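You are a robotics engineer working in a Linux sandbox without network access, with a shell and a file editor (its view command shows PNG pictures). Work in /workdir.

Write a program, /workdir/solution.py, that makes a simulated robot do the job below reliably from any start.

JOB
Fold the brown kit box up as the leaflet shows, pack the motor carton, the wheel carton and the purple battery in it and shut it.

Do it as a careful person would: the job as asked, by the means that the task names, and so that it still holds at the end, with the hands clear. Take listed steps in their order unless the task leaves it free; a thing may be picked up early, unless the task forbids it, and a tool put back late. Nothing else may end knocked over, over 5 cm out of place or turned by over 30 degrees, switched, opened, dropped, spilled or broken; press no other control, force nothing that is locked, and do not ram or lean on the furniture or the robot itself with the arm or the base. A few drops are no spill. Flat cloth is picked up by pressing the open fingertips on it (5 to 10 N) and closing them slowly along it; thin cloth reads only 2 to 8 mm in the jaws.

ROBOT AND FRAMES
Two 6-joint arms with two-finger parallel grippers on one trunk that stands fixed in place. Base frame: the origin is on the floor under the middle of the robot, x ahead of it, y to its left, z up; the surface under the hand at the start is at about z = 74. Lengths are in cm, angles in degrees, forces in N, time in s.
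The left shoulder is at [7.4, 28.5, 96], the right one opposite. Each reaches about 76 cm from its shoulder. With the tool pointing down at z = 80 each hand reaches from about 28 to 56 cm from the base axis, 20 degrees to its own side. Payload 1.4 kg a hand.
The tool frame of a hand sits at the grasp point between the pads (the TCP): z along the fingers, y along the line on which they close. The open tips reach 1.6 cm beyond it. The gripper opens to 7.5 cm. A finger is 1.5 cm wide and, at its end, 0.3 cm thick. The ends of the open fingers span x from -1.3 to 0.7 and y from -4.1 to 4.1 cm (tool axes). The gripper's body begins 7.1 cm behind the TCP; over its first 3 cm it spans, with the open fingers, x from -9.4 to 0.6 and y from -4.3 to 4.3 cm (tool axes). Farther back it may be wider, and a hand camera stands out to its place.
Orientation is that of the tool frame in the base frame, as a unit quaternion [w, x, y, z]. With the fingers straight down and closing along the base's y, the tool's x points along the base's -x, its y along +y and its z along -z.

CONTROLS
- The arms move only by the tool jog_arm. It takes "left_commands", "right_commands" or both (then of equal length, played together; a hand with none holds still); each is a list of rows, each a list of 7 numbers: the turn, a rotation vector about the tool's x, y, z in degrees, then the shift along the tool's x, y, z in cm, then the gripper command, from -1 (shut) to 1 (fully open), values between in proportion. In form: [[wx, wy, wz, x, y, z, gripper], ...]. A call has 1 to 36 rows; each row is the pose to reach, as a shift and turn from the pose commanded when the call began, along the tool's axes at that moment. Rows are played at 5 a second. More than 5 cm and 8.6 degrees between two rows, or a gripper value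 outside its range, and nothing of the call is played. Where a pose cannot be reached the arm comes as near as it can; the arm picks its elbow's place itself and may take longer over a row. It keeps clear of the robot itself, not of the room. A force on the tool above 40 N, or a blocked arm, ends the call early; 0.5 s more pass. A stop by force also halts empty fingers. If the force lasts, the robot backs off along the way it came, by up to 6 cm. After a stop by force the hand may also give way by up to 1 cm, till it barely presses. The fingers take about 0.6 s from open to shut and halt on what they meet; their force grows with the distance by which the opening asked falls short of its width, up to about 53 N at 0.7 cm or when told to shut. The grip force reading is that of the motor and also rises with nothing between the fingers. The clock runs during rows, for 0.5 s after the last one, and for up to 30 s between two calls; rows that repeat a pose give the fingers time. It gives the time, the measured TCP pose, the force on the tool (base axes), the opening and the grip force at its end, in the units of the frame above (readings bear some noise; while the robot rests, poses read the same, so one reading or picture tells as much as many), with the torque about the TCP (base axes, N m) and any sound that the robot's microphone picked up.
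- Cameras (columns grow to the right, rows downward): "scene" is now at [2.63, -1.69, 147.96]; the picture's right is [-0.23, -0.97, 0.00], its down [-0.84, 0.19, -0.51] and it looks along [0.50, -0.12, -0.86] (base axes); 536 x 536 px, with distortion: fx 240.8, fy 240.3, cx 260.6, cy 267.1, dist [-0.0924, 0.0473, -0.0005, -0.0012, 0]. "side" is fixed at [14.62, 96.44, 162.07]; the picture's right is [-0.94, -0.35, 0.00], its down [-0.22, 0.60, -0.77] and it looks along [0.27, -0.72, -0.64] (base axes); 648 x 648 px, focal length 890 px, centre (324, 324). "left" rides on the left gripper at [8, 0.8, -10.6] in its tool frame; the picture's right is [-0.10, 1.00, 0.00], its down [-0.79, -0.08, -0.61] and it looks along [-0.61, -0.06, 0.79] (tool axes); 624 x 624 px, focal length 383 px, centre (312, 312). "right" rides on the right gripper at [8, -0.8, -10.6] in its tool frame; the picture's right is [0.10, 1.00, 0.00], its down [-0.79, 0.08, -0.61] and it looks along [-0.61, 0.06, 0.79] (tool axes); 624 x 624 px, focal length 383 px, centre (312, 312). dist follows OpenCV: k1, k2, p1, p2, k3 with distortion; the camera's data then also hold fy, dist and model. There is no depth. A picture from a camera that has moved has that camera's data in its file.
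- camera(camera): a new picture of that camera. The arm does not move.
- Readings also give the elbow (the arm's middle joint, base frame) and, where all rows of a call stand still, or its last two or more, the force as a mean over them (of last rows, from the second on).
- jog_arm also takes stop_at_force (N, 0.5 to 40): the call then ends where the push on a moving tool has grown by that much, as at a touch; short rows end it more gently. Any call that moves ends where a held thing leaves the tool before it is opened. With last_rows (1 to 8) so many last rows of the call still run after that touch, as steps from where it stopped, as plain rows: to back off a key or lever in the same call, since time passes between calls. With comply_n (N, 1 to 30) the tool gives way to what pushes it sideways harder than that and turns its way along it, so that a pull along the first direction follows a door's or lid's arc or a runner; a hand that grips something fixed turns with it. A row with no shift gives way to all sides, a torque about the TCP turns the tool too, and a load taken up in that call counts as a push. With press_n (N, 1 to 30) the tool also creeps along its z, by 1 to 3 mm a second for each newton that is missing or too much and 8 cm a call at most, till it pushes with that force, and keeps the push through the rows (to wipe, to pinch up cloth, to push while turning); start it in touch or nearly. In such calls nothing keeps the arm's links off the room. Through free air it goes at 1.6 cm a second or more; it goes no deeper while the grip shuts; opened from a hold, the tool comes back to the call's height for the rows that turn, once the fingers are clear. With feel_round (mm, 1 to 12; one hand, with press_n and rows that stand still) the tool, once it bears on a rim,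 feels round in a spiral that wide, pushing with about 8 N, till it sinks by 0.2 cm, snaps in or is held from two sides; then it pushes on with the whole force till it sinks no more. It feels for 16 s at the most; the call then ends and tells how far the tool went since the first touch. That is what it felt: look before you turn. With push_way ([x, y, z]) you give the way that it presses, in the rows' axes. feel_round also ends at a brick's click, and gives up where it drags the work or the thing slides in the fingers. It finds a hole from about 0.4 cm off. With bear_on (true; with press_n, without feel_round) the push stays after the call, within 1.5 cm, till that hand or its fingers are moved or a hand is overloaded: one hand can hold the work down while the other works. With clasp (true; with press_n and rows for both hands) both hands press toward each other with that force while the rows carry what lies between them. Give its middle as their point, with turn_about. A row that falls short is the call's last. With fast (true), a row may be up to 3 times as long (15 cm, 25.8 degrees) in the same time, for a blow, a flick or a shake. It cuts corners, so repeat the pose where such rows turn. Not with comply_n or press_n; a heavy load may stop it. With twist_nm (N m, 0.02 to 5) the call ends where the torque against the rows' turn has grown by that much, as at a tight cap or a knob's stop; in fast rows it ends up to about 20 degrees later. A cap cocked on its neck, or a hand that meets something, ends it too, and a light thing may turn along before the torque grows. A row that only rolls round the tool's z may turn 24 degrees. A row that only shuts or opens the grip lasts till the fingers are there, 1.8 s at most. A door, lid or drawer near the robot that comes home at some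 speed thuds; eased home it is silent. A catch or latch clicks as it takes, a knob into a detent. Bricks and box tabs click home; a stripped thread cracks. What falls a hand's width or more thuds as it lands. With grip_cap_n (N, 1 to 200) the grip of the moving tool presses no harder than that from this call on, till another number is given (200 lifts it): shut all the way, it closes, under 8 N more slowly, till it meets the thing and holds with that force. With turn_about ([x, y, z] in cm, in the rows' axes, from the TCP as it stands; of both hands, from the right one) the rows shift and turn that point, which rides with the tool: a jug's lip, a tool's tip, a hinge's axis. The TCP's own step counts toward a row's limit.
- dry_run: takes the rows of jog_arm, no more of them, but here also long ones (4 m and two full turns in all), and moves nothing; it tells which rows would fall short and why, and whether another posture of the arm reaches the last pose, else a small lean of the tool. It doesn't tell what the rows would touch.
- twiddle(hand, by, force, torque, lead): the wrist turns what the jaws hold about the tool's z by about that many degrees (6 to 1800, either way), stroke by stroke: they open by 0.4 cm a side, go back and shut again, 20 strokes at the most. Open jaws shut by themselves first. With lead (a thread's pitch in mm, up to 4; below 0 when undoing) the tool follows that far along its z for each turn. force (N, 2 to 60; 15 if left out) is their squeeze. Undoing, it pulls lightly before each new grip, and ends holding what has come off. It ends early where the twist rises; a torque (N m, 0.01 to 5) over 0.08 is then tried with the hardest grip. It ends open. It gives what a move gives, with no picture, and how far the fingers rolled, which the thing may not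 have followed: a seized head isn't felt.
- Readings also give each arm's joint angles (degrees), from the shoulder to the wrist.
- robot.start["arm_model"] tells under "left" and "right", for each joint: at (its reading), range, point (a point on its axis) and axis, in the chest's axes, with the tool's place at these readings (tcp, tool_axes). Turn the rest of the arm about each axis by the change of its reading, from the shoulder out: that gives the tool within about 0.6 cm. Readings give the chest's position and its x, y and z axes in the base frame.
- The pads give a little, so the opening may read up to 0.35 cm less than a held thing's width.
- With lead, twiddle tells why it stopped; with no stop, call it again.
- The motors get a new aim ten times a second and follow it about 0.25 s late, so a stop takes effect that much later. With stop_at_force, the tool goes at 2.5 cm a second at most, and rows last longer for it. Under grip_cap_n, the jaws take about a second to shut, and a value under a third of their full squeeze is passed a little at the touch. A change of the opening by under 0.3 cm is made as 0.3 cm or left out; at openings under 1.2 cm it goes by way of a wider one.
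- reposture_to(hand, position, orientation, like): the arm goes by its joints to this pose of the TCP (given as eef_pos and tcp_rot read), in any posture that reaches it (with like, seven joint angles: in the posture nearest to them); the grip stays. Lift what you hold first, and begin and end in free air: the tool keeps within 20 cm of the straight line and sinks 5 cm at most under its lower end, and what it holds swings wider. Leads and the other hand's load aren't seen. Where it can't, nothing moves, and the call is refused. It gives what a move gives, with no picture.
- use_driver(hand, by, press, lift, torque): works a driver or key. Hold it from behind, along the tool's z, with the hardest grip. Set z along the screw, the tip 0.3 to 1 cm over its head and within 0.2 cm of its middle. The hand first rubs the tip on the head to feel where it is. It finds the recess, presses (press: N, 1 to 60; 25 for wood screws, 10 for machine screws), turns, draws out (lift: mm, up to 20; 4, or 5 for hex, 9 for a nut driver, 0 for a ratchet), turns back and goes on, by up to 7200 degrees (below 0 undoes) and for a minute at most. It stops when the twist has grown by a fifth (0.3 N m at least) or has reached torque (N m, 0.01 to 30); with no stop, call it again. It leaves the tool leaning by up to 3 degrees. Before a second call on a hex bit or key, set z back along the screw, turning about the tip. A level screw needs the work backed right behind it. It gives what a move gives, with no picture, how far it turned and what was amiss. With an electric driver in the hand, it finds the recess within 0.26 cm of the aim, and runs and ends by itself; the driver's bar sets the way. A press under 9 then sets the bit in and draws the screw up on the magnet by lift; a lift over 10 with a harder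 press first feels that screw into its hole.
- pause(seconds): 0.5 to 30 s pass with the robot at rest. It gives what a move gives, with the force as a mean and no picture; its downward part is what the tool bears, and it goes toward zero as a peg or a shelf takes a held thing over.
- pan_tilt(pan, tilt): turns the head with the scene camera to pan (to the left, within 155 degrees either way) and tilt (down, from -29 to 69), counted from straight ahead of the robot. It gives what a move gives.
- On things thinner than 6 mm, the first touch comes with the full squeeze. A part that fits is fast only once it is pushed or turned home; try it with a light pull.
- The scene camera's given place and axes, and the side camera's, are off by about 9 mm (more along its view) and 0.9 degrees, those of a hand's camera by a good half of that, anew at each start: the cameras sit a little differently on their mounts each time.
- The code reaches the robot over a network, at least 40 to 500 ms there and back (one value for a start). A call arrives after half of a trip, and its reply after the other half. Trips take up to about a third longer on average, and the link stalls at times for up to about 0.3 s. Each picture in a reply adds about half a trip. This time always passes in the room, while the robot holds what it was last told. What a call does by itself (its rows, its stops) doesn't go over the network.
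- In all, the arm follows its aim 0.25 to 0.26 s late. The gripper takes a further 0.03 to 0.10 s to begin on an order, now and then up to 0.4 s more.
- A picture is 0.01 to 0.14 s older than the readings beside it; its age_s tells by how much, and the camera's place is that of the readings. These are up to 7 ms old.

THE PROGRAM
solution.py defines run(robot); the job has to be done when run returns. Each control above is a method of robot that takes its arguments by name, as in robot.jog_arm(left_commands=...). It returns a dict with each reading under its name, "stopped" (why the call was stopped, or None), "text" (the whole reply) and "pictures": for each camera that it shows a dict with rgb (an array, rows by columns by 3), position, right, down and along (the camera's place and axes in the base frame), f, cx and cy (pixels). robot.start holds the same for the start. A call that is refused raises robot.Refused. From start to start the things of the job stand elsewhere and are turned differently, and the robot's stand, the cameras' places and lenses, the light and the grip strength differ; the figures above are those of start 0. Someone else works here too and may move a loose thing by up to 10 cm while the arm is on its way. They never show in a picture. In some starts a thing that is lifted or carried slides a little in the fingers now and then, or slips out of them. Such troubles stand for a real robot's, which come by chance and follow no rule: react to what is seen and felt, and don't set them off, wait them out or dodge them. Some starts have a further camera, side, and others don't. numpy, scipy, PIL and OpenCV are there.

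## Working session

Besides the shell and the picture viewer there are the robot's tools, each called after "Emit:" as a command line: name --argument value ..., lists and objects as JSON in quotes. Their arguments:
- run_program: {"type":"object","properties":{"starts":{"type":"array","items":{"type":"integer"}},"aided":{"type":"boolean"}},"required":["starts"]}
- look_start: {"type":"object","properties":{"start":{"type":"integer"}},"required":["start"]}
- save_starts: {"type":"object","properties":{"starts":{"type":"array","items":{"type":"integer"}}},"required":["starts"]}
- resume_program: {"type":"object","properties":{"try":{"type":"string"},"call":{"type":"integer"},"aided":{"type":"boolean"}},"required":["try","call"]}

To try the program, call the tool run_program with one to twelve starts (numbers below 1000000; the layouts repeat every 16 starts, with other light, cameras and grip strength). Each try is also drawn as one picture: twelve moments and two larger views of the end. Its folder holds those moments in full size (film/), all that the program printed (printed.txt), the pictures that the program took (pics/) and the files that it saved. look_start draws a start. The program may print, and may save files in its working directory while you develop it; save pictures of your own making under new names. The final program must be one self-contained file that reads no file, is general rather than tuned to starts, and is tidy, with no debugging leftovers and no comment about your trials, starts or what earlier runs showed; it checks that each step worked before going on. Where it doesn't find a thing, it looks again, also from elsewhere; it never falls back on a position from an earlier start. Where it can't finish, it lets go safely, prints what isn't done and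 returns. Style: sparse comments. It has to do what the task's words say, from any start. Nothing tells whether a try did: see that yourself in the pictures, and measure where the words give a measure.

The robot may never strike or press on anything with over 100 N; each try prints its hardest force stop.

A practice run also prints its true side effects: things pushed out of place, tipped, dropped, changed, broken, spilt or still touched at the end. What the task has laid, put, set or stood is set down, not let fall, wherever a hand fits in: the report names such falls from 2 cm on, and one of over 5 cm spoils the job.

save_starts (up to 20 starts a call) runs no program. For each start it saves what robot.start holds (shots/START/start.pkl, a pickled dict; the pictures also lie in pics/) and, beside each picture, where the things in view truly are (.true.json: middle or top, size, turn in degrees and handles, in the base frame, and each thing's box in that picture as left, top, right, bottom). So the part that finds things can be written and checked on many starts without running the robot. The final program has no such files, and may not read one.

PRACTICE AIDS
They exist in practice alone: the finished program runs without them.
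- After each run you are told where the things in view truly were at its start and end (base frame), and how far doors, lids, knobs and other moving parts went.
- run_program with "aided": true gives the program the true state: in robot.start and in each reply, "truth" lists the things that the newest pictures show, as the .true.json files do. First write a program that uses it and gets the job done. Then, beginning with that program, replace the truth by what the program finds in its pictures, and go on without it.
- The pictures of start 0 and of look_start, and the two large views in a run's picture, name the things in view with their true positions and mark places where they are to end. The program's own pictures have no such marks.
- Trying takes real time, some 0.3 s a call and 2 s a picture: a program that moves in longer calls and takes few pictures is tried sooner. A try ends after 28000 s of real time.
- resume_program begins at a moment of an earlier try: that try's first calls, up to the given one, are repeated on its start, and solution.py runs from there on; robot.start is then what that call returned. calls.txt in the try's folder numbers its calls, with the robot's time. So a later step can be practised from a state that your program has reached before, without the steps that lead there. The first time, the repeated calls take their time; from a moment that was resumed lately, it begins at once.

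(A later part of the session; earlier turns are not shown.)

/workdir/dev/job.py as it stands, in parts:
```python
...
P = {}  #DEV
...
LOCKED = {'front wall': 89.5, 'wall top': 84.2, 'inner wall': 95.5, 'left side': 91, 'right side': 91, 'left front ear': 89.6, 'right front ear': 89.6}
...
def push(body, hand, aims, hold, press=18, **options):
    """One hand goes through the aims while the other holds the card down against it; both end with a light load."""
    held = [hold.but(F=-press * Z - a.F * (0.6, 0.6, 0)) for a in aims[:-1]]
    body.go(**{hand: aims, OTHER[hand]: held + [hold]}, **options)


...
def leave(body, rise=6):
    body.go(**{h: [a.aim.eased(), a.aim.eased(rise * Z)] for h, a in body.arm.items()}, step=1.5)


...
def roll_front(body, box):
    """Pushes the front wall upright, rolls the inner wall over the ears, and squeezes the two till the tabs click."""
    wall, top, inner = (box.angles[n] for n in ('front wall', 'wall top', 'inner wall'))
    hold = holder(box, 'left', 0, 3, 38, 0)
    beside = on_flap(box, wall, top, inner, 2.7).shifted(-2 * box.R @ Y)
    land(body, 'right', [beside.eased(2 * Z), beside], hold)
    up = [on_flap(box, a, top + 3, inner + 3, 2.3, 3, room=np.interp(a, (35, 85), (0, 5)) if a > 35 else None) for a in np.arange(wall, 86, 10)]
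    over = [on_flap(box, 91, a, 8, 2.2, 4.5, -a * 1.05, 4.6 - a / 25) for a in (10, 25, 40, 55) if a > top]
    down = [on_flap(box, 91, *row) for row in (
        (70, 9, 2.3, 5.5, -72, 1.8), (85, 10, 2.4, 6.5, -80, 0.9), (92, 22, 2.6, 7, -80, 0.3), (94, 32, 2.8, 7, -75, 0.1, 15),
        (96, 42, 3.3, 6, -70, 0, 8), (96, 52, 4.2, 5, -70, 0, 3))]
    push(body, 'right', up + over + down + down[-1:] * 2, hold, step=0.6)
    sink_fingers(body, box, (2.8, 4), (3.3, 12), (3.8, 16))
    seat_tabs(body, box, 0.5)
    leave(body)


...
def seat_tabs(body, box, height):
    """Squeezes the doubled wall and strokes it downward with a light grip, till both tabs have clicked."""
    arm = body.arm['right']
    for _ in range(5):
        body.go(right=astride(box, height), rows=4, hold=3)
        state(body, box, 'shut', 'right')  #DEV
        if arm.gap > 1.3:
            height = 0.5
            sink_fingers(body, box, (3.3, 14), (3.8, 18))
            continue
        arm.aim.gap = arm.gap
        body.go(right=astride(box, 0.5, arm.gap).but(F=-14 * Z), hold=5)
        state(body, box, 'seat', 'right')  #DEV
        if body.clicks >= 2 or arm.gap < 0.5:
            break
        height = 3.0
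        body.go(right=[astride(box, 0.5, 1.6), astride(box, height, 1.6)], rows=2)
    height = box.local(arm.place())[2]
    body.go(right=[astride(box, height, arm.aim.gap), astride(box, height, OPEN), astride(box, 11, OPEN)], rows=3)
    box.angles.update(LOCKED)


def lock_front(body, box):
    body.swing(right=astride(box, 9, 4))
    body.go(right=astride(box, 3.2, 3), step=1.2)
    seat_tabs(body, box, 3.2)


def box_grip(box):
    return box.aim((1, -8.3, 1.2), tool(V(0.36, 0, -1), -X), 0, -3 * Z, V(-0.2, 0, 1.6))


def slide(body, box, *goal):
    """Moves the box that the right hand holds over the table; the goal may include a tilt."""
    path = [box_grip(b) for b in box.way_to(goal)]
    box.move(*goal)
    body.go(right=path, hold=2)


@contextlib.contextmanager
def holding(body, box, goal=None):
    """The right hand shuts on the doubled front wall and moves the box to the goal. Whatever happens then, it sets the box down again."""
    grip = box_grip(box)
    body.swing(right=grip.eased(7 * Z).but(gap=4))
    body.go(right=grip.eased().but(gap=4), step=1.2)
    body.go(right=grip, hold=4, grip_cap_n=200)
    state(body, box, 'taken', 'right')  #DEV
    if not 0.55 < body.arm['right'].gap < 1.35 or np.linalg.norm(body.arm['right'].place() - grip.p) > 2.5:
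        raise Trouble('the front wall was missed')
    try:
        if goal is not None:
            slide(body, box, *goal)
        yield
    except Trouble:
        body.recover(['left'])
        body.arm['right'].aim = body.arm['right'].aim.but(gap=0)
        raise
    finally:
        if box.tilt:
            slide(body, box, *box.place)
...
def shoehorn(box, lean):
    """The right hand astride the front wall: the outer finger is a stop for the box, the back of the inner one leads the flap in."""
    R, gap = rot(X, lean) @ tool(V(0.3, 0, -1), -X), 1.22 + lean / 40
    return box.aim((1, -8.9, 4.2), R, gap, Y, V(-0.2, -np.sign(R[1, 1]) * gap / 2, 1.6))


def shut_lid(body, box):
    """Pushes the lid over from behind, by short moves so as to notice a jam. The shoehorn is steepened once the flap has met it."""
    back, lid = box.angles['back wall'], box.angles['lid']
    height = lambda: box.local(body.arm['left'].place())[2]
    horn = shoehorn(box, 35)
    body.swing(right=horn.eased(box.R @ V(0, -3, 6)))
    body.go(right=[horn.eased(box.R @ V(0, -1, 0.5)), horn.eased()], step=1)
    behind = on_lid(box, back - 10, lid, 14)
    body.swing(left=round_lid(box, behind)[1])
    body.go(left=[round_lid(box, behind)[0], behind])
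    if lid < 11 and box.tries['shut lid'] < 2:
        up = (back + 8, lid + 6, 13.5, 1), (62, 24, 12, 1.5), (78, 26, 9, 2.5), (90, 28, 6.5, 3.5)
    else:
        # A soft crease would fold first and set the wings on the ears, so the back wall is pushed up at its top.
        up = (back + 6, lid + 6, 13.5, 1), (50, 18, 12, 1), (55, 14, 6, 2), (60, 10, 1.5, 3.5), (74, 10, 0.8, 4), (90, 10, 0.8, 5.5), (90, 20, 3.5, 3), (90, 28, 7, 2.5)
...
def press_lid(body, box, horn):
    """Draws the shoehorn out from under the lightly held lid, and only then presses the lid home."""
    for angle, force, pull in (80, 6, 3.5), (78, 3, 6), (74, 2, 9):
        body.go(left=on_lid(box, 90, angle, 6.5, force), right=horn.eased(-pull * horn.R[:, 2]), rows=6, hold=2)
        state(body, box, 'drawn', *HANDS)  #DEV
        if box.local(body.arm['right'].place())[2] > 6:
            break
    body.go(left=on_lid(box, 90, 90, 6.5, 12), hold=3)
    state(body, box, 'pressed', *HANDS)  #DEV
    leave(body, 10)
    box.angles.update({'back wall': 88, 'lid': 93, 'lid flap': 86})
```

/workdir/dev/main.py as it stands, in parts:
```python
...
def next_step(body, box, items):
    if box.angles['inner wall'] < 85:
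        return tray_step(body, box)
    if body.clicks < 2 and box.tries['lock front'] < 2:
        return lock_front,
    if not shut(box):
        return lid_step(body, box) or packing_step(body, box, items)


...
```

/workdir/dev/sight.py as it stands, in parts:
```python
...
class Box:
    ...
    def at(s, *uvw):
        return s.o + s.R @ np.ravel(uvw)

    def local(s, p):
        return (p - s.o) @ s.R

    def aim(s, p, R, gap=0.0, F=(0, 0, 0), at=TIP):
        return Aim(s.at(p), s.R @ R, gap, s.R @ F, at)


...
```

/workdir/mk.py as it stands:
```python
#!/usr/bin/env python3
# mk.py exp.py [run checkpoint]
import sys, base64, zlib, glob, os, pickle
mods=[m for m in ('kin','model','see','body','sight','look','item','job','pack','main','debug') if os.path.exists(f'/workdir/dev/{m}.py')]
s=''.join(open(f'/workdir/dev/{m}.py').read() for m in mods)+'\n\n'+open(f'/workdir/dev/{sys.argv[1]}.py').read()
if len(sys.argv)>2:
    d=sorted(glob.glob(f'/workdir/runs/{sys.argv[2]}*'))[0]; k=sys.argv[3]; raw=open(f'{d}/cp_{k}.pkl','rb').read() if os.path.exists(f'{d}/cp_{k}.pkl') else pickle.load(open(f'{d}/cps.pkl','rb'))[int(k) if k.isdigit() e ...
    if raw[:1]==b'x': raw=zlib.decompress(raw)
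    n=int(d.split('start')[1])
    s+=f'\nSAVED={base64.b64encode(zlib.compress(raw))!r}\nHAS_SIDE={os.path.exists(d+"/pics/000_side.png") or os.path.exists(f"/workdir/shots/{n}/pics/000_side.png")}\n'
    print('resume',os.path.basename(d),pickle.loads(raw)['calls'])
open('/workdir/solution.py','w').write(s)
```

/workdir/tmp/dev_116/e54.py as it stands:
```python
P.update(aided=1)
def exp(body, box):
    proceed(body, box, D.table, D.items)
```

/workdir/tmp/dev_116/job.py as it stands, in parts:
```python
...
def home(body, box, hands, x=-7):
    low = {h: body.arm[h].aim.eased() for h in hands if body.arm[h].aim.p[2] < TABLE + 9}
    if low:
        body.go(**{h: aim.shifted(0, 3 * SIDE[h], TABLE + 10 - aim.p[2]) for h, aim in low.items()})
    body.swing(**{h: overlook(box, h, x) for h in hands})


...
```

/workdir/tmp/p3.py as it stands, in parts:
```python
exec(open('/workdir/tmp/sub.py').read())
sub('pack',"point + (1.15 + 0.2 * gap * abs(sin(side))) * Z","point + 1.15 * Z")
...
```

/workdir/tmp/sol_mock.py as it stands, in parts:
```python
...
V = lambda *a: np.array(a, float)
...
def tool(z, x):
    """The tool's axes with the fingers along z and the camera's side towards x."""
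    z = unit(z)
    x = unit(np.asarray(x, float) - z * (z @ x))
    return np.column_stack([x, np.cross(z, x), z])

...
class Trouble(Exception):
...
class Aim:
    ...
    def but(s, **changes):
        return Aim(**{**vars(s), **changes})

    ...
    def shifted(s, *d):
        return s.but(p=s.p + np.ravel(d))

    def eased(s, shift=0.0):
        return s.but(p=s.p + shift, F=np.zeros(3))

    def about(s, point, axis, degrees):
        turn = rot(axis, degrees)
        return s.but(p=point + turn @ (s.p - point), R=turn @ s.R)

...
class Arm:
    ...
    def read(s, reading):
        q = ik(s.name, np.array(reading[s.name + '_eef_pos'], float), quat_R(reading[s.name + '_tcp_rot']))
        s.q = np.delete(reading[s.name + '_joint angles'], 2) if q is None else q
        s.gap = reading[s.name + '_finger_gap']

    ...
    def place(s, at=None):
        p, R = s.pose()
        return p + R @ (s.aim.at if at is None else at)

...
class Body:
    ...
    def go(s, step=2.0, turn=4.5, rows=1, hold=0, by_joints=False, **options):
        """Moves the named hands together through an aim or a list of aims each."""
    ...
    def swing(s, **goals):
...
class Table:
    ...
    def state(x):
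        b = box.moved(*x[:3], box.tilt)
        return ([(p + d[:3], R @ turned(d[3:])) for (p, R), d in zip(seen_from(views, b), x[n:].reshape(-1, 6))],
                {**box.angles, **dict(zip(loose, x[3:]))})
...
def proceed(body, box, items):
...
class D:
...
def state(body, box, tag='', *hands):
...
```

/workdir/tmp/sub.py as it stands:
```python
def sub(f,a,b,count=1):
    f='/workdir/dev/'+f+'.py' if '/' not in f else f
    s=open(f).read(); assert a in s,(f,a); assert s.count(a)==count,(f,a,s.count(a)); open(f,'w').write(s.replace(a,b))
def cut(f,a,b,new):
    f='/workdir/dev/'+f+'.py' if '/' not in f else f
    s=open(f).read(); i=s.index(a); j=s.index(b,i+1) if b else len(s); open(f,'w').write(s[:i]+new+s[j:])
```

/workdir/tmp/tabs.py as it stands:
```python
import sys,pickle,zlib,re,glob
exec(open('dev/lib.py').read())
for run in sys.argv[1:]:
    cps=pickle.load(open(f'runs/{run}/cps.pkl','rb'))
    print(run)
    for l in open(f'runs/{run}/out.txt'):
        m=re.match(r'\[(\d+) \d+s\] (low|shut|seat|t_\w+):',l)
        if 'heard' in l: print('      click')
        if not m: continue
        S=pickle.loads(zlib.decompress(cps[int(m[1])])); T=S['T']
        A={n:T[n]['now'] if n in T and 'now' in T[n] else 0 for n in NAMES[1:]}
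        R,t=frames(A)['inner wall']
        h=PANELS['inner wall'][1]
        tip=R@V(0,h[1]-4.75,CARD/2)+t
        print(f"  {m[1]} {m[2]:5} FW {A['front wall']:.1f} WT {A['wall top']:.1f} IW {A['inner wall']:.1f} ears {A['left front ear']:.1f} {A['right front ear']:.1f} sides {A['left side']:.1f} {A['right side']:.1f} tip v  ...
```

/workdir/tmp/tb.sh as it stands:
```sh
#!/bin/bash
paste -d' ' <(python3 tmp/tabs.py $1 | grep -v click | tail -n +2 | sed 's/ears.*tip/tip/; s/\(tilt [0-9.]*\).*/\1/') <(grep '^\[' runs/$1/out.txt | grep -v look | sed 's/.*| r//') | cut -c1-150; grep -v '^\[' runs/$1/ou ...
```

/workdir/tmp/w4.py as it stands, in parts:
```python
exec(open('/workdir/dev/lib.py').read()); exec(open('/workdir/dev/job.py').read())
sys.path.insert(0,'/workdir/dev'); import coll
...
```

```bash
cd /workdir; cat > tmp/ed.py <<'E'
exec(open('tmp/sub.py').read())
cut('dev/job.py', "    push(body, 'right', up + over + down + down[-1:] * 2, hold, step=0.6)\n", "def box_grip(box):", '''    box.angles.update(LOCKED)
    push(body, 'right', up + over + down + down[-1:] * 2, hold, step=0.6)
    if not any(squeeze_front(body, box, first) for first in (0, 1, 1)):
        raise Trouble('the inner wall did not go down')
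    body.go(left=[hold.eased(), hold.eased(V(0, 5, 7))], step=1.5)
    seat_tabs(body, box)


def astride(box, height, gap=0.0):
    return box.aim((0, -8.3, height), tool(V(0.04, 0, -1), -X), gap, V(0, 0, 0), V(-0.2, 0, 1.6))


def squeeze_front(body, box, first):
    """Works the inner fingertip down past the inner wall's edge, with wider jaws and a harder push at each stage, and shuts the jaws."""
    for gap, force in ((2.8, 4), (3.3, 12), (3.8, 16))[first:]:
        body.go(right=astride(box, 0.5, gap).shifted((gap / 2 - 0.5) * box.R @ Y).but(F=-force * Z), rows=3, hold=2)
        state(body, box, 'low', 'right')  #DEV
        if box.local(body.arm['right'].place())[2] < 1.15:
            break
    body.go(right=astride(box, 0.5), rows=4, hold=3)
    state(body, box, 'shut', 'right')  #DEV
    return 0.55 < body.arm['right'].gap < 1.35


def seat_tabs(body, box):
    """Rocks a light grip on the doubled wall, which draws the inner wall down, till both tabs have clicked."""
    grip = astride(box, 0.8)
    rock = [grip.about(box.at(0, -8.3, 2.8), box.R @ X, -lean).but(F=-12 * Z) for lean in (18, 0)]
    for squeeze in 16, 9, 13, 7:
        body.go(right=grip, hold=4)
        body.go(right=rock * 2 + [grip], turn=2.5, grip_cap_n=squeeze)
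        state(body, box, 'seat', 'right')  #DEV
        body.go(right=grip.but(gap=3), hold=3, grip_cap_n=200)
        state(body, box, 't_free', 'right')  #DEV
        if body.clicks >= 2:
            break
    body.go(right=[astride(box, 0.8, 5), astride(box, 11, 5)], rows=3)


def lock_front(body, box):
    body.swing(right=astride(box, 9, 4))
    body.go(right=astride(box, 0.8, 4), step=1.2)
    seat_tabs(body, box)


''')
sub('dev/job.py', """    horn = shoehorn(box, 35)
    body.swing(right=horn""", """    horn = shoehorn(box, 35)
    box.angles.update({'back wall': 88, 'lid': 93, 'lid flap': 86})
    body.swing(right=horn""")
sub('dev/job.py', """    leave(body, 10)
    box.angles.update({'back wall': 88, 'lid': 93, 'lid flap': 86})
""", """    leave(body, 10)
""")
sub('dev/main.py', "box.tries['lock front'] < 2", "box.tries['lock front'] < 3")
E
cat tmp/sub.py; python3 tmp/ed.py; grep -n "def off\|def outline\|def folded\|def moved\|def move\b\|def move(" -A7 dev/sight.py | head -70; grep -n "box.angles" dev/job.py | sed -n '18,60p'
```

```text
def sub(f,a,b,count=1):
    f='/workdir/dev/'+f+'.py' if '/' not in f else f
    s=open(f).read(); assert a in s,(f,a); assert s.count(a)==count,(f,a,s.count(a)); open(f,'w').write(s.replace(a,b))
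def cut(f,a,b,new):
    f='/workdir/dev/'+f+'.py' if '/' not in f else f
    s=open(f).read(); i=s.index(a); j=s.index(b,i+1) if b else len(s); open(f,'w').write(s[:i]+new+s[j:])
12:    def move(s, x, y, yaw, tilt=0.0):
13-        """The tilt is about the front wall's foot."""
14-        s.place, s.tilt, s.R = V(x, y, yaw), tilt, rot(Z, yaw) @ rot(X, tilt)
15-        s.o = V(x, y, TABLE) + (s.R - rot(Z, yaw)) @ V(0, 8.8, 0)
16-
17:    def moved(s, *place):
18-        other = Box(*place)
19-        other.angles, other.tries, other.shoves = dict(s.angles), s.tries, s.shoves
20-        return other
21-
22-    def way_to(s, goal):
23-        here = V(*s.place, s.tilt)
24-        return [s.moved(*(here + (V(*goal, 0)[:4] - here) * t)) for t in np.linspace(0, 1, 6)[1:]]
--
26:    def folded(s, angles):
27-        other = s.moved(*s.place, s.tilt)
28-        other.angles.update(angles)
29-        return other
30-
31:    def outline(s):
32-        return placed(s.angles)[2] @ s.R.T + s.o
33-
34-    def at(s, *uvw):
35-        return s.o + s.R @ np.ravel(uvw)
36-
37-    def local(s, p):
38-        return (p - s.o) @ s.R
--
44:def off(box, goal, reach, turn):
45-    d = box.place - goal[:3]
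46-    return np.hypot(*d[:2]) > reach or abs((d[2] + 180) % 360 - 180) > turn
47-
48-
49-def fit_blank(view, guesses, spread, sigmas, least=0.85):
50-    """The camera's pose over the flat blank: score, pose, and the information on shifts and turns about a point ahead of it."""
51-    best = None
407:            if box.angles[side + ' back ear'] < 84:
415:    way = c.way(box.angles['lid flap'])
420:    return box.angles['back wall'] + box.angles['lid']
425:    if slope(box) + box.angles['lid flap'] < 28:
426:        slide(body, box, *box.place, 33 - slope(box) - box.angles['lid flap'])
427:    first = flap_grip(box, {'back wall': box.angles['back wall'] - box.tilt / 12})
452:    box.angles.update({'back wall': 36, 'lid': 4, 'lid flap': 0})
458:        lead_flap(body, box, [(0, 33, 5, a, 0) for a in np.linspace(box.angles['lid flap'], top, 11)], hold=2)
463:    box.angles.update({'back wall': 35, 'lid': 4, 'lid flap': 73})
468:    c, up = Crease(box, side + ' lid wing', 26, 3.95), frames(box.angles)['lid'][0] @ Y
477:    now, best, room = box.angles[side + ' lid wing'], (0, [], []), 3 + 3 * box.tries[f'fold wing {side}']
522:    box.angles[side + ' lid wing'] = 56
532:        lid, place = frames({n: box.angles[n] * share for n in ('back wall', 'lid')})['lid']
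535:    wide = max(2.9 + 3.95 * cos(box.angles[side + ' lid wing']), 3.6)
546:    box.angles.update({side + ' lid wing': 96, 'back wall': 1, 'lid': 1})
571:    back, lid = box.angles['back wall'], box.angles['lid']
574:    box.angles.update({'back wall': 88, 'lid': 93, 'lid flap': 86})
598:    box.angles.update({'back wall': 50, 'lid': 38} if clear else {'back wall': 29, 'lid': 16})
```

```bash
cd /workdir; cat > tmp/ed.py <<'E'
exec(open('tmp/sub.py').read())
sub('dev/job.py', """    box.angles.update({'back wall': 88, 'lid': 93, 'lid flap': 86})
    body.swing(right=horn""", """    body.swing(right=horn""")
sub('dev/job.py', """presses the lid home.\"\"\"
""", """presses the lid home.\"\"\"
    box.angles.update({'back wall': 88, 'lid': 93, 'lid flap': 86})
""")
E
python3 tmp/ed.py; cat dev/e54.py; cat > dev/e73.py <<'E'
P.update(aided=1, stop=('fold back', 'raise back', 'fold wing'))
def exp(body, box):
    proceed(body, box, D.items)
E
cat mocks.sh; ./mk.py e54; timeout 200 ./mocks.sh 0 2>&1 | tail -8; ./mk.py e73 145_start82 210
```

```text
P.update(aided=1)
def exp(body, box):
    proceed(body, box, D.items)
#!/bin/bash
one() { n=$1; { echo -n "== $n "; OMP_NUM_THREADS=1 OPENBLAS_NUM_THREADS=1 python3 dev/mock.py $n 2>&1 | cut -c1-150; grep -o 'wing place.*\]\|over 1..' tmp/mock$n/out.txt | uniq | tr '\n' ';'; echo; } | sed 's/arms.sent.plate.table.joint.endlag.items//' > tmp/m_$n.txt; }
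export -f one; L=${@:-0 1 2 3 4 5 6 7 8 9 10 11 12 13 14 15}
cp solution.py tmp/sol_mock.py; export SOL=/workdir/tmp/sol_mock.py
echo $L | tr ' ' '\n' | xargs -P 2 -I{} bash -c 'one {}'
for n in $L; do cat tmp/m_$n.txt; done > tmp/m.txt; grep -v '  near' tmp/m.txt | cut -c1-230
== 0 mock ok 859
over 150;over 154;wing place left [40.  6.  0. 10. 97.  0.];wing place right [ 40.   6.  18.   0. 108.   0.];
resume 145_start82 210
```

Emit:
resume_program --try "145_start82" --call 210 --aided true

```text
start 82: the program ran to its end; ended at 564 s after 28 calls; force stops 0; side effects: none; picture: runs/152_start82/film.png
truly, at the start (base frame, cm): brown kit box middle [49.2, 17.0, 74.1], turned 1.0 degrees; motor carton middle [49.7, -8.0, 75.9], turned 0.0 degrees; brown kit box inside top [49.2, 17.2, 74.3], turned 1.0 degrees; wheel carton middle [49.5, -15.5, 75.6], turned 0.0 degrees; purple battery middle [49.3, -23.0, 75.2], turned -5.0 degrees; brown kit box left side middle [37.6, 16.8, 74.1], turned to 0.0 degrees (shut 90.0, open 0.0); brown kit box left front ear middle [37.9, 5.5, 74.1], turned to -0.0 degrees (shut 90.0, open 0.0); brown kit box left back ear middle [37.4, 27.8, 74.1], turned to 0.0 degrees (shut 90.0, open 0.0); brown kit box front wall middle [49.5, 6.0, 74.1], turned to -0.0 degrees (shut 90.0, open 0.0); brown kit box wall top middle [49.5, 3.2, 74.1], turned to -0.0 degrees (shut 90.0, open 0.0); brown kit box inner wall middle [49.6, 0.5, 74.1], turned to 0.0 degrees (shut 90.0, open 0.0); brown kit box back wall middle [48.9, 28.1, 74.1], turned to -0.0 degrees (shut 90.0, open 0.0); brown kit box left lid wing middle [38.1, 38.7, 74.1], turned to 0.0 degrees (shut 90.0, open 0.0); brown kit box right side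 middle [60.8, 17.3, 74.1], turned to 0.0 degrees (shut 90.0, open 0.0); brown kit box right front ear middle [61.0, 6.1, 74.1], turned to -0.0 degrees (shut 90.0, open 0.0); blue parts tray middle [49.5, -15.5, 74.6], turned -2.0 degrees
truly, at the end (base frame, cm): brown kit box middle [40.3, 17.0, 74.1], turned -4.0 degrees; motor carton middle [49.7, -8.0, 75.9], turned 0.0 degrees; brown kit box inside top [40.3, 17.2, 74.3], turned -4.0 degrees; wheel carton middle [49.5, -15.5, 75.6], turned 0.0 degrees; purple battery middle [49.3, -23.0, 75.2], turned -5.0 degrees; brown kit box wall top middle [39.8, 8.6, 79.0], turned to 81.4 degrees (shut 90.0, open 0.0); brown kit box left front ear middle [33.5, 9.1, 76.6], turned to 89.6 degrees (shut 90.0, open 0.0); brown kit box front wall middle [39.7, 8.3, 76.6], turned to 89.5 degrees (shut 90.0, open 0.0); brown kit box inner wall middle [39.8, 9.0, 76.7], turned to 97.6 degrees (shut 90.0, open 0.0); brown kit box left back ear middle [31.0, 28.5, 76.5], turned to -18.3 degrees (shut 90.0, open 0.0); brown kit box left lid wing middle [31.1, 39.5, 74.3], turned to 1.2 degrees (shut 90.0, open 0.0); brown kit box lid middle [41.7, 38.6, 74.3], turned to -1.0 degrees (shut 90.0, open 0.0); brown kit box right front ear middle [46.0, 8.3, 76.6], turned to 89.6 degrees (shut 90.0, open 0.0); brown kit box left side middle [31.2, 17.6, 76.6], turned to 89.9 degrees (shut 90.0, open 0.0); brown kit box back wall middle [41.0, 28.0, 74.2], turned to 1.1 degrees (shut 90.0, open 0.0); brown kit box lid flap middle [42.3, 48.6, 74.3], turned to 0.2 degrees (shut 90.0, open 0.0)
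truly, parts that move: brown kit box left side turns from 90 (shut) to 0 (open) degrees: 0 at the start, 0 to 149.8 on the way, 89.9 at the end; brown kit box left front ear turns from 90 (shut) to 0 (open) degrees: -0 at the start, -35.4 to 166.3 on the way, 89.6 at the end; brown kit box left back ear turns from 90 (shut) to 0 (open) degrees: 0 at the start, -35.9 to 0.3 on the way, -18.3 at the end; brown kit box front wall turns from 90 (shut) to 0 (open) degrees: -0 at the start, -0.1 to 90.6 on the way, 89.5 at the end; brown kit box wall top turns from 90 (shut) to 0 (open) degrees: -0 at the start, -0 to 97.7 on the way, 81.4 at the end; brown kit box inner wall turns from 90 (shut) to 0 (open) degrees: 0 at the start, 0 to 109.3 on the way, 97.6 at the end; brown kit box back wall turns from 90 (shut) to 0 (open) degrees: -0 at the start, -0 to 16.2 on the way, 1.1 at the end; brown kit box left lid wing turns from 90 (shut) to 0 (open) degrees: 0 at the start, 0 to 1.4 on the way, 1.2 at the end
```

```bash
cd /workdir; tmp/tb.sh 152_start82; grep look runs/152_start82/out.txt; ./mk.py e73 145_start48 209
```

```text
  216 low   FW 89.1 WT 97.4 IW 59.0 tip v -6.06 z 0.55 tilt 0.0  0.4,-7.2,0.8 e 0.4,0.2,0.3 F -0,-0,-4 g 2.8/2
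  217 shut  FW 89.7 WT 69.9 IW 108.4 tip v -7.85 z 0.45 tilt 0.0  0.5,-8.2,0.3 e 0.5,0.1,-0.2 F -0,0,-1 g 1.1/53
  220 seat  FW 89.7 WT 77.3 IW 103.0 tip v -7.99 z 0.36 tilt 2.0  0.0,-9.2,0.3 e 0.0,-0.9,-0.5 F -0,1,2 g 0.9/16
  221 t_free FW 89.6 WT 77.3 IW 101.7 tip v -7.89 z 0.36 tilt 0.0  0.0,-8.4,0.4 e 0.0,-0.1,-0.4 F -0,-0,1 g 3.0/0
  223 seat  FW 89.6 WT 80.0 IW 100.4 tip v -8.00 z 0.33 tilt 2.0  -0.0,-8.6,0.3 e -0.0,-0.3,-0.5 F 0,-0,2 g 0.9/12
  224 t_free FW 89.5 WT 80.0 IW 99.0 tip v -7.88 z 0.33 tilt 0.0  -0.1,-8.3,0.1 e -0.1,-0.0,-0.7 F -0,-1,5 g 3.0/0
  226 seat  FW 89.6 WT 81.9 IW 98.5 tip v -7.99 z 0.30 tilt 2.0  -0.2,-8.7,0.3 e -0.2,-0.4,-0.5 F 0,-0,3 g 0.9/16
  227 t_free FW 89.5 WT 81.4 IW 97.6 tip v -7.88 z 0.31 tilt 0.0  -0.2,-8.4,0.3 e -0.2,-0.1,-0.5 F -0,-0,3 g 3.0/0
## 210 roll front
   !! 215 stopped in row 5 (right hand): the held thing left the tool; the commanded pose is now the measured one
   !! 225 heard: click, click
## 238 fold back ears
peak MB 236 cpu 8
[238 563s] look q 1.63 at [39.8 18.5 -1.3] moved [-0.1 -0.5 -1.2] LBE -18
resume 145_start48 209
```

Emit:
resume_program --try "145_start48" --call 209 --aided true

```text
start 48: the program ran to its end; ended at 598 s after 23 calls; force stops 0; side effects: none; picture: runs/153_start48/film.png
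truly, at the start (base frame, cm): brown kit box middle [47.5, 4.8, 74.1], turned 3.0 degrees; motor carton middle [43.5, -32.7, 75.9], turned 139.0 degrees; brown kit box inside top [47.5, 5.0, 74.3], turned 3.0 degrees; wheel carton middle [48.7, -27.3, 75.6], turned 139.0 degrees; purple battery middle [53.9, -21.9, 75.2], turned 134.0 degrees; blue parts tray middle [48.7, -27.3, 74.6], turned 137.0 degrees; brown kit box left side middle [35.9, 4.3, 74.1], turned to 0.0 degrees (shut 90.0, open 0.0); brown kit box inner wall middle [48.2, -11.7, 74.1], turned to 0.0 degrees (shut 90.0, open 0.0); brown kit box left back ear middle [35.5, 15.3, 74.1], turned to 0.0 degrees (shut 90.0, open 0.0); brown kit box left front ear middle [36.5, -6.9, 74.1], turned to -0.0 degrees (shut 90.0, open 0.0); brown kit box wall top middle [48.1, -9.0, 74.1], turned to -0.0 degrees (shut 90.0, open 0.0); brown kit box front wall middle [48.0, -6.2, 74.1], turned to -0.0 degrees (shut 90.0, open 0.0); brown kit box left lid wing middle [36.0, 26.3, 74.1], turned to 0.0 degrees (shut 90.0, open 0.0); brown kit box back wall middle [47.0, 15.9, 74.1], turned to -0.0 degrees (shut 90.0, open 0.0); brown kit box right front ear middle [59.5, -5.9, 74.1], turned to -0.0 degrees (shut 90.0, open 0.0); brown kit box lid middle [46.5, 26.4, 74.1], turned to 0.0 degrees (shut 90.0, open 0.0)
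truly, at the end (base frame, cm): brown kit box middle [39.0, 11.4, 74.1], turned -1.0 degrees; motor carton middle [43.5, -32.7, 75.9], turned 139.0 degrees; brown kit box inside top [39.0, 11.6, 74.3], turned -1.0 degrees; wheel carton middle [48.7, -27.3, 75.6], turned 139.0 degrees; purple battery middle [53.9, -21.9, 75.2], turned 134.0 degrees; brown kit box wall top middle [38.8, 3.1, 79.0], turned to 79.4 degrees (shut 90.0, open 0.0); brown kit box left front ear middle [32.6, 3.2, 76.6], turned to 89.6 degrees (shut 90.0, open 0.0); brown kit box left back ear middle [29.4, 22.6, 76.5], turned to -13.8 degrees (shut 90.0, open 0.0); brown kit box front wall middle [38.8, 2.8, 76.6], turned to 89.5 degrees (shut 90.0, open 0.0); brown kit box inner wall middle [38.9, 3.5, 76.7], turned to 99.6 degrees (shut 90.0, open 0.0); brown kit box left lid wing middle [28.9, 33.6, 74.8], turned to 1.2 degrees (shut 90.0, open 0.0); brown kit box lid middle [39.4, 33.0, 74.7], turned to -1.9 degrees (shut 90.0, open 0.0); brown kit box back wall middle [39.2, 22.5, 74.3], turned to 3.8 degrees (shut 90.0, open 0.0); brown kit box left side middle [29.8, 11.6, 76.6], turned to 89.6 degrees (shut 90.0, open 0.0); brown kit box right front ear middle [45.1, 3.0, 76.6], turned to 89.6 degrees (shut 90.0, open 0.0); brown kit box lid flap middle [39.6, 43.1, 75.1], turned to 0.2 degrees (shut 90.0, open 0.0)
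truly, parts that move: brown kit box left side turns from 90 (shut) to 0 (open) degrees: 0 at the start, 0 to 148.2 on the way, 89.6 at the end; brown kit box inner wall turns from 90 (shut) to 0 (open) degrees: 0 at the start, 0 to 110.4 on the way, 99.6 at the end; brown kit box left back ear turns from 90 (shut) to 0 (open) degrees: 0 at the start, -28.5 to 0.2 on the way, -13.8 at the end; brown kit box left front ear turns from 90 (shut) to 0 (open) degrees: -0 at the start, -27.9 to 165.4 on the way, 89.6 at the end; brown kit box wall top turns from 90 (shut) to 0 (open) degrees: -0 at the start, -0 to 98.1 on the way, 79.4 at the end; brown kit box front wall turns from 90 (shut) to 0 (open) degrees: -0 at the start, -0.1 to 90.6 on the way, 89.5 at the end; brown kit box left lid wing turns from 90 (shut) to 0 (open) degrees: 0 at the start, 0 to 1.4 on the way, 1.2 at the end; brown kit box back wall turns from 90 (shut) to 0 (open) degrees: -0 at the start, -0 to 22.8 on the way, 3.8 at the end
```

```bash
cd /workdir; tmp/tb.sh 153_start48; grep look runs/153_start48/out.txt
```

```text
  214 low   FW 90.5 WT 98.1 IW 52.5 tip v -5.62 z 0.69 tilt 0.0  0.7,-7.1,1.6 e 0.7,0.3,1.1 F -0,1,-8 g 2.8/2
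  215 low   FW 90.4 WT 97.7 IW 54.0 tip v -5.70 z 0.65 tilt 0.0  0.6,-6.8,0.5 e 0.6,0.3,-0.0 F -0,0,-13 g 3.1/0
  216 shut  FW 90.0 WT 69.7 IW 110.4 tip v -8.00 z 0.44 tilt 0.0  0.6,-8.1,0.3 e 0.6,0.2,-0.2 F -1,-0,-0 g 0.9/24
  219 seat  FW 89.8 WT 74.1 IW 106.2 tip v -8.00 z 0.39 tilt 1.0  0.4,-7.6,0.5 e 0.4,0.7,-0.3 F -1,-1,1 g 0.9/24
  220 t_free FW 89.6 WT 75.3 IW 103.6 tip v -7.88 z 0.38 tilt 0.0  -0.0,-8.0,0.5 e -0.0,0.3,-0.3 F -0,-1,1 g 3.0/0
  222 seat  FW 89.6 WT 79.6 IW 100.8 tip v -8.00 z 0.33 tilt 0.0  0.3,-8.1,0.3 e 0.3,0.2,-0.5 F -1,-1,2 g 0.9/9
  223 t_free FW 89.5 WT 79.4 IW 99.6 tip v -7.88 z 0.34 tilt 0.0  0.2,-8.0,0.3 e 0.2,0.3,-0.5 F -0,-1,1 g 3.0/0
## 209 roll front
   !! 222 heard: click, click
## 232 fold back ears
peak MB 237 cpu 8
[232 597s] look q 1.62 at [38.5 11.8  0.7] moved [-0.   0.2  0.4] LBE -13
```

```bash
cd /workdir; cat > tmp/ed.py <<'E'
exec(open('tmp/sub.py').read())
sub('dev/job.py', """    for squeeze in 16, 9, 13, 7:
        body.go(right=grip, hold=4)
        body.go(right=rock * 2 + [grip], turn=2.5, grip_cap_n=squeeze)
""", """    for height, squeeze in (0.8, 14), (2.6, 7), (0.8, 10), (2.6, 5):
        body.go(right=[astride(box, height, body.arm['right'].aim.gap), astride(box, height)], rows=2, hold=4)
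        state(body, box, 't_shut', 'right')  #DEV
        body.go(right=rock * 2 + [grip], turn=2.5, grip_cap_n=squeeze)
""")
E
python3 tmp/ed.py; ./mk.py e73 145_start82 210
```

```text
resume 145_start82 210
```

Emit:
resume_program --try "145_start82" --call 210 --aided true

```text
start 82: the program ran to its end; ended at 556 s after 25 calls; force stops 0; side effects: none; picture: runs/154_start82/film.png
truly, at the start (base frame, cm): brown kit box middle [49.2, 17.0, 74.1], turned 1.0 degrees; motor carton middle [49.7, -8.0, 75.9], turned 0.0 degrees; brown kit box inside top [49.2, 17.2, 74.3], turned 1.0 degrees; wheel carton middle [49.5, -15.5, 75.6], turned 0.0 degrees; purple battery middle [49.3, -23.0, 75.2], turned -5.0 degrees; brown kit box left side middle [37.6, 16.8, 74.1], turned to 0.0 degrees (shut 90.0, open 0.0); brown kit box left front ear middle [37.9, 5.5, 74.1], turned to -0.0 degrees (shut 90.0, open 0.0); brown kit box left back ear middle [37.4, 27.8, 74.1], turned to 0.0 degrees (shut 90.0, open 0.0); brown kit box front wall middle [49.5, 6.0, 74.1], turned to -0.0 degrees (shut 90.0, open 0.0); brown kit box wall top middle [49.5, 3.2, 74.1], turned to -0.0 degrees (shut 90.0, open 0.0); brown kit box inner wall middle [49.6, 0.5, 74.1], turned to 0.0 degrees (shut 90.0, open 0.0); brown kit box back wall middle [48.9, 28.1, 74.1], turned to -0.0 degrees (shut 90.0, open 0.0); brown kit box left lid wing middle [38.1, 38.7, 74.1], turned to 0.0 degrees (shut 90.0, open 0.0); brown kit box right side middle [60.8, 17.3, 74.1], turned to 0.0 degrees (shut 90.0, open 0.0); brown kit box right front ear middle [61.0, 6.1, 74.1], turned to -0.0 degrees (shut 90.0, open 0.0); blue parts tray middle [49.5, -15.5, 74.6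], turned -2.0 degrees
truly, at the end (base frame, cm): brown kit box middle [40.3, 17.0, 74.1], turned -3.0 degrees; motor carton middle [49.7, -8.0, 75.9], turned 0.0 degrees; brown kit box inside top [40.3, 17.2, 74.3], turned -3.0 degrees; wheel carton middle [49.5, -15.5, 75.6], turned 0.0 degrees; purple battery middle [49.3, -23.0, 75.2], turned -5.0 degrees; brown kit box wall top middle [39.9, 8.7, 79.0], turned to 84.1 degrees (shut 90.0, open 0.0); brown kit box left front ear middle [33.6, 9.0, 76.6], turned to 89.6 degrees (shut 90.0, open 0.0); brown kit box front wall middle [39.8, 8.3, 76.6], turned to 89.4 degrees (shut 90.0, open 0.0); brown kit box inner wall middle [39.9, 9.1, 76.7], turned to 95.0 degrees (shut 90.0, open 0.0); brown kit box left back ear middle [31.0, 28.5, 76.5], turned to -18.3 degrees (shut 90.0, open 0.0); brown kit box left lid wing middle [31.0, 39.5, 74.3], turned to 1.2 degrees (shut 90.0, open 0.0); brown kit box lid middle [41.5, 38.6, 74.3], turned to -1.1 degrees (shut 90.0, open 0.0); brown kit box right front ear middle [46.1, 8.3, 76.6], turned to 89.6 degrees (shut 90.0, open 0.0); brown kit box left side middle [31.2, 17.5, 76.6], turned to 90.0 degrees (shut 90.0, open 0.0); brown kit box back wall middle [41.0, 28.1, 74.2], turned to 1.2 degrees (shut 90.0, open 0.0); brown kit box lid flap middle [42.1, 48.7, 74.3], turned to 0.1 degrees (shut 90.0, open 0.0)
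truly, parts that move: brown kit box left side turns from 90 (shut) to 0 (open) degrees: 0 at the start, 0 to 90.2 on the way, 90 at the end; brown kit box left front ear turns from 90 (shut) to 0 (open) degrees: -0 at the start, -0 to 90.5 on the way, 89.6 at the end; brown kit box left back ear turns from 90 (shut) to 0 (open) degrees: 0 at the start, -18.3 to 0 on the way, -18.3 at the end; brown kit box front wall turns from 90 (shut) to 0 (open) degrees: -0 at the start, -0 to 90.6 on the way, 89.4 at the end; brown kit box wall top turns from 90 (shut) to 0 (open) degrees: -0 at the start, -0 to 97.8 on the way, 84.1 at the end; brown kit box inner wall turns from 90 (shut) to 0 (open) degrees: 0 at the start, 0 to 108.7 on the way, 95 at the end; brown kit box back wall turns from 90 (shut) to 0 (open) degrees: -0 at the start, -0 to 1.3 on the way, 1.2 at the end; brown kit box left lid wing turns from 90 (shut) to 0 (open) degrees: 0 at the start, 0 to 1.3 on the way, 1.2 at the end
```

```bash
cd /workdir; tmp/tb.sh 154_start82; ./mk.py e73 145_start48 209
```

```text
  216 low   FW 88.7 WT 97.2 IW 59.8 tip v -6.11 z 0.55 tilt 0.0  0.3,-7.3,0.7 e 0.3,0.1,0.2 F -1,-1,-2 g 2.8/2
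  217 shut  FW 89.7 WT 69.8 IW 108.7 tip v -7.87 z 0.45 tilt 0.0  0.4,-8.4,0.3 e 0.4,-0.1,-0.2 F -0,0,-1 g 1.1/52
  219 t_shut FW 89.9 WT 71.5 IW 108.6 tip v -7.99 z 0.42 tilt 1.0  0.2,-8.8,0.3 e 0.2,-0.5,-0.5 F -0,0,2 g 0.9/47
  220 seat  FW 89.6 WT 79.9 IW 100.5 tip v -8.00 z 0.33 tilt 1.0  -0.0,-9.2,0.3 e -0.0,-0.9,-0.5 F -0,1,3 g 0.9/11
  221 t_free FW 89.5 WT 79.6 IW 99.4 tip v -7.88 z 0.33 tilt 0.0  0.1,-8.4,0.3 e 0.1,-0.1,-0.5 F -0,-0,3 g 3.0/0
  222 t_shut FW 89.6 WT 81.9 IW 98.6 tip v -8.00 z 0.30 tilt 4.0  -0.2,-8.7,2.2 e -0.2,-0.4,-0.4 F -0,-0,3 g 0.9/58
  223 seat  FW 89.5 WT 84.8 IW 95.7 tip v -8.00 z 0.27 tilt 2.0  -0.1,-8.6,0.3 e -0.1,-0.3,-0.5 F 0,0,2 g 0.9/10
  224 t_free FW 89.4 WT 84.1 IW 95.0 tip v -7.88 z 0.28 tilt 0.0  -0.1,-8.4,0.3 e -0.1,-0.1,-0.5 F 0,-0,2 g 3.0/0
## 210 roll front
   !! 215 stopped in row 4 (right hand): the held thing left the tool; the commanded pose is now the measured one
   !! 222 heard: click, click
## 235 fold back ears
peak MB 237 cpu 8
resume 145_start48 209
```

Emit:
resume_program --try "145_start48" --call 209 --aided true

```text
start 48: the program ran to its end; ended at 605 s after 27 calls; force stops 0; side effects: none; picture: runs/155_start48/film.png
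truly, at the start (base frame, cm): brown kit box middle [47.5, 4.8, 74.1], turned 3.0 degrees; motor carton middle [43.5, -32.7, 75.9], turned 139.0 degrees; brown kit box inside top [47.5, 5.0, 74.3], turned 3.0 degrees; wheel carton middle [48.7, -27.3, 75.6], turned 139.0 degrees; purple battery middle [53.9, -21.9, 75.2], turned 134.0 degrees; blue parts tray middle [48.7, -27.3, 74.6], turned 137.0 degrees; brown kit box left side middle [35.9, 4.3, 74.1], turned to 0.0 degrees (shut 90.0, open 0.0); brown kit box inner wall middle [48.2, -11.7, 74.1], turned to 0.0 degrees (shut 90.0, open 0.0); brown kit box left back ear middle [35.5, 15.3, 74.1], turned to 0.0 degrees (shut 90.0, open 0.0); brown kit box left front ear middle [36.5, -6.9, 74.1], turned to -0.0 degrees (shut 90.0, open 0.0); brown kit box wall top middle [48.1, -9.0, 74.1], turned to -0.0 degrees (shut 90.0, open 0.0); brown kit box front wall middle [48.0, -6.2, 74.1], turned to -0.0 degrees (shut 90.0, open 0.0); brown kit box left lid wing middle [36.0, 26.3, 74.1], turned to 0.0 degrees (shut 90.0, open 0.0); brown kit box back wall middle [47.0, 15.9, 74.1], turned to -0.0 degrees (shut 90.0, open 0.0); brown kit box right front ear middle [59.5, -5.9, 74.1], turned to -0.0 degrees (shut 90.0, open 0.0); brown kit box lid middle [46.5, 26.4, 74.1], turned to 0.0 degrees (shut 90.0, open 0.0)
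truly, at the end (base frame, cm): brown kit box middle [38.8, 11.3, 74.1], turned -1.0 degrees; motor carton middle [43.5, -32.7, 75.9], turned 139.0 degrees; brown kit box inside top [38.8, 11.4, 74.3], turned -1.0 degrees; wheel carton middle [48.7, -27.3, 75.6], turned 139.0 degrees; purple battery middle [53.9, -21.9, 75.2], turned 134.0 degrees; brown kit box wall top middle [38.6, 2.9, 79.0], turned to 81.4 degrees (shut 90.0, open 0.0); brown kit box left front ear middle [32.4, 3.0, 76.6], turned to 89.6 degrees (shut 90.0, open 0.0); brown kit box left back ear middle [29.1, 22.4, 76.5], turned to -13.8 degrees (shut 90.0, open 0.0); brown kit box left lid wing middle [28.6, 33.4, 74.9], turned to 1.2 degrees (shut 90.0, open 0.0); brown kit box front wall middle [38.6, 2.6, 76.6], turned to 89.5 degrees (shut 90.0, open 0.0); brown kit box inner wall middle [38.6, 3.3, 76.7], turned to 97.6 degrees (shut 90.0, open 0.0); brown kit box lid middle [39.1, 32.9, 74.8], turned to -1.5 degrees (shut 90.0, open 0.0); brown kit box back wall middle [38.9, 22.3, 74.3], turned to 4.0 degrees (shut 90.0, open 0.0); brown kit box right front ear middle [44.9, 2.8, 76.6], turned to 89.6 degrees (shut 90.0, open 0.0); brown kit box left side middle [29.6, 11.4, 76.6], turned to 89.5 degrees (shut 90.0, open 0.0); brown kit box lid flap middle [39.3, 43.0, 75.3], turned to 0.2 degrees (shut 90.0, open 0.0)
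truly, parts that move: brown kit box left side turns from 90 (shut) to 0 (open) degrees: 0 at the start, 0 to 90 on the way, 89.5 at the end; brown kit box inner wall turns from 90 (shut) to 0 (open) degrees: 0 at the start, 0 to 110.7 on the way, 97.6 at the end; brown kit box left back ear turns from 90 (shut) to 0 (open) degrees: 0 at the start, -13.8 to 0 on the way, -13.8 at the end; brown kit box left front ear turns from 90 (shut) to 0 (open) degrees: -0 at the start, -0 to 90.1 on the way, 89.6 at the end; brown kit box wall top turns from 90 (shut) to 0 (open) degrees: -0 at the start, -0 to 98.2 on the way, 81.4 at the end; brown kit box front wall turns from 90 (shut) to 0 (open) degrees: -0 at the start, -0 to 90.6 on the way, 89.5 at the end; brown kit box left lid wing turns from 90 (shut) to 0 (open) degrees: 0 at the start, 0 to 1.3 on the way, 1.2 at the end; brown kit box back wall turns from 90 (shut) to 0 (open) degrees: -0 at the start, -0 to 4.5 on the way, 4 at the end
```

```bash
cd /workdir; tmp/tb.sh 155_start48
```

```text
  215 low   FW 90.5 WT 98.0 IW 56.7 tip v -5.92 z 0.53 tilt 0.0  0.9,-7.1,1.3 e 0.9,0.3,0.8 F -0,1,-8 g 2.6/2
  216 low   FW 90.3 WT 97.6 IW 56.7 tip v -5.89 z 0.56 tilt 0.0  0.7,-7.1,0.5 e 0.7,0.1,0.0 F -1,0,-13 g 3.3/0
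  217 shut  FW 90.0 WT 69.4 IW 110.7 tip v -8.00 z 0.45 tilt 0.0  0.8,-8.1,0.3 e 0.8,0.2,-0.2 F -1,-0,0 g 0.9/28
  219 t_shut FW 90.0 WT 70.3 IW 109.8 tip v -8.00 z 0.44 tilt 1.0  0.4,-8.5,0.4 e 0.4,-0.2,-0.4 F -1,0,1 g 0.9/28
  220 seat  FW 89.8 WT 75.2 IW 105.1 tip v -8.00 z 0.38 tilt 0.0  0.2,-7.6,0.4 e 0.2,0.7,-0.4 F -0,-1,2 g 0.9/12
  221 t_free FW 89.6 WT 75.6 IW 103.3 tip v -7.88 z 0.38 tilt 0.0  0.2,-7.5,0.3 e 0.2,0.8,-0.5 F -0,-1,3 g 3.0/0
  222 t_shut FW 89.7 WT 76.0 IW 104.3 tip v -8.00 z 0.37 tilt 0.0  -0.1,-8.1,2.5 e -0.1,0.2,-0.1 F 0,-0,-0 g 0.9/53
  224 seat  FW 89.6 WT 81.8 IW 98.7 tip v -8.00 z 0.30 tilt 1.0  0.2,-8.3,0.6 e 0.2,0.0,-0.2 F -0,0,1 g 0.9/23
  225 t_free FW 89.5 WT 81.4 IW 97.6 tip v -7.88 z 0.31 tilt 0.0  -0.1,-8.4,0.7 e -0.1,-0.1,-0.1 F 0,0,0 g 3.0/0
## 209 roll front
   !! 213 stopped in row 17 (right hand): the held thing left the tool; the commanded pose is now the measured one
   !! 223 heard: click, click
   !! 223 stopped in row 25 (right hand): the held thing left the tool; the commanded pose is now the measured one
## 236 fold back ears
peak MB 236 cpu 8
```

```bash
cd /workdir; ./mk.py e54; timeout 300 ./mocks.sh 3 9 2>&1 | tail -8
```

```text
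== 3 mock ok 813
over 150;over 154;wing place left [38.  6.  0. 10. 96.  0.];wing place right [ 38.   6.  18.   0. 108.   0.];
== 9 mock ok 870
over 150;over 154;wing place left [36.  6.  9. 10. 95.  0.];wing place right [ 36.   6.  18.   0. 110.  95.];
```

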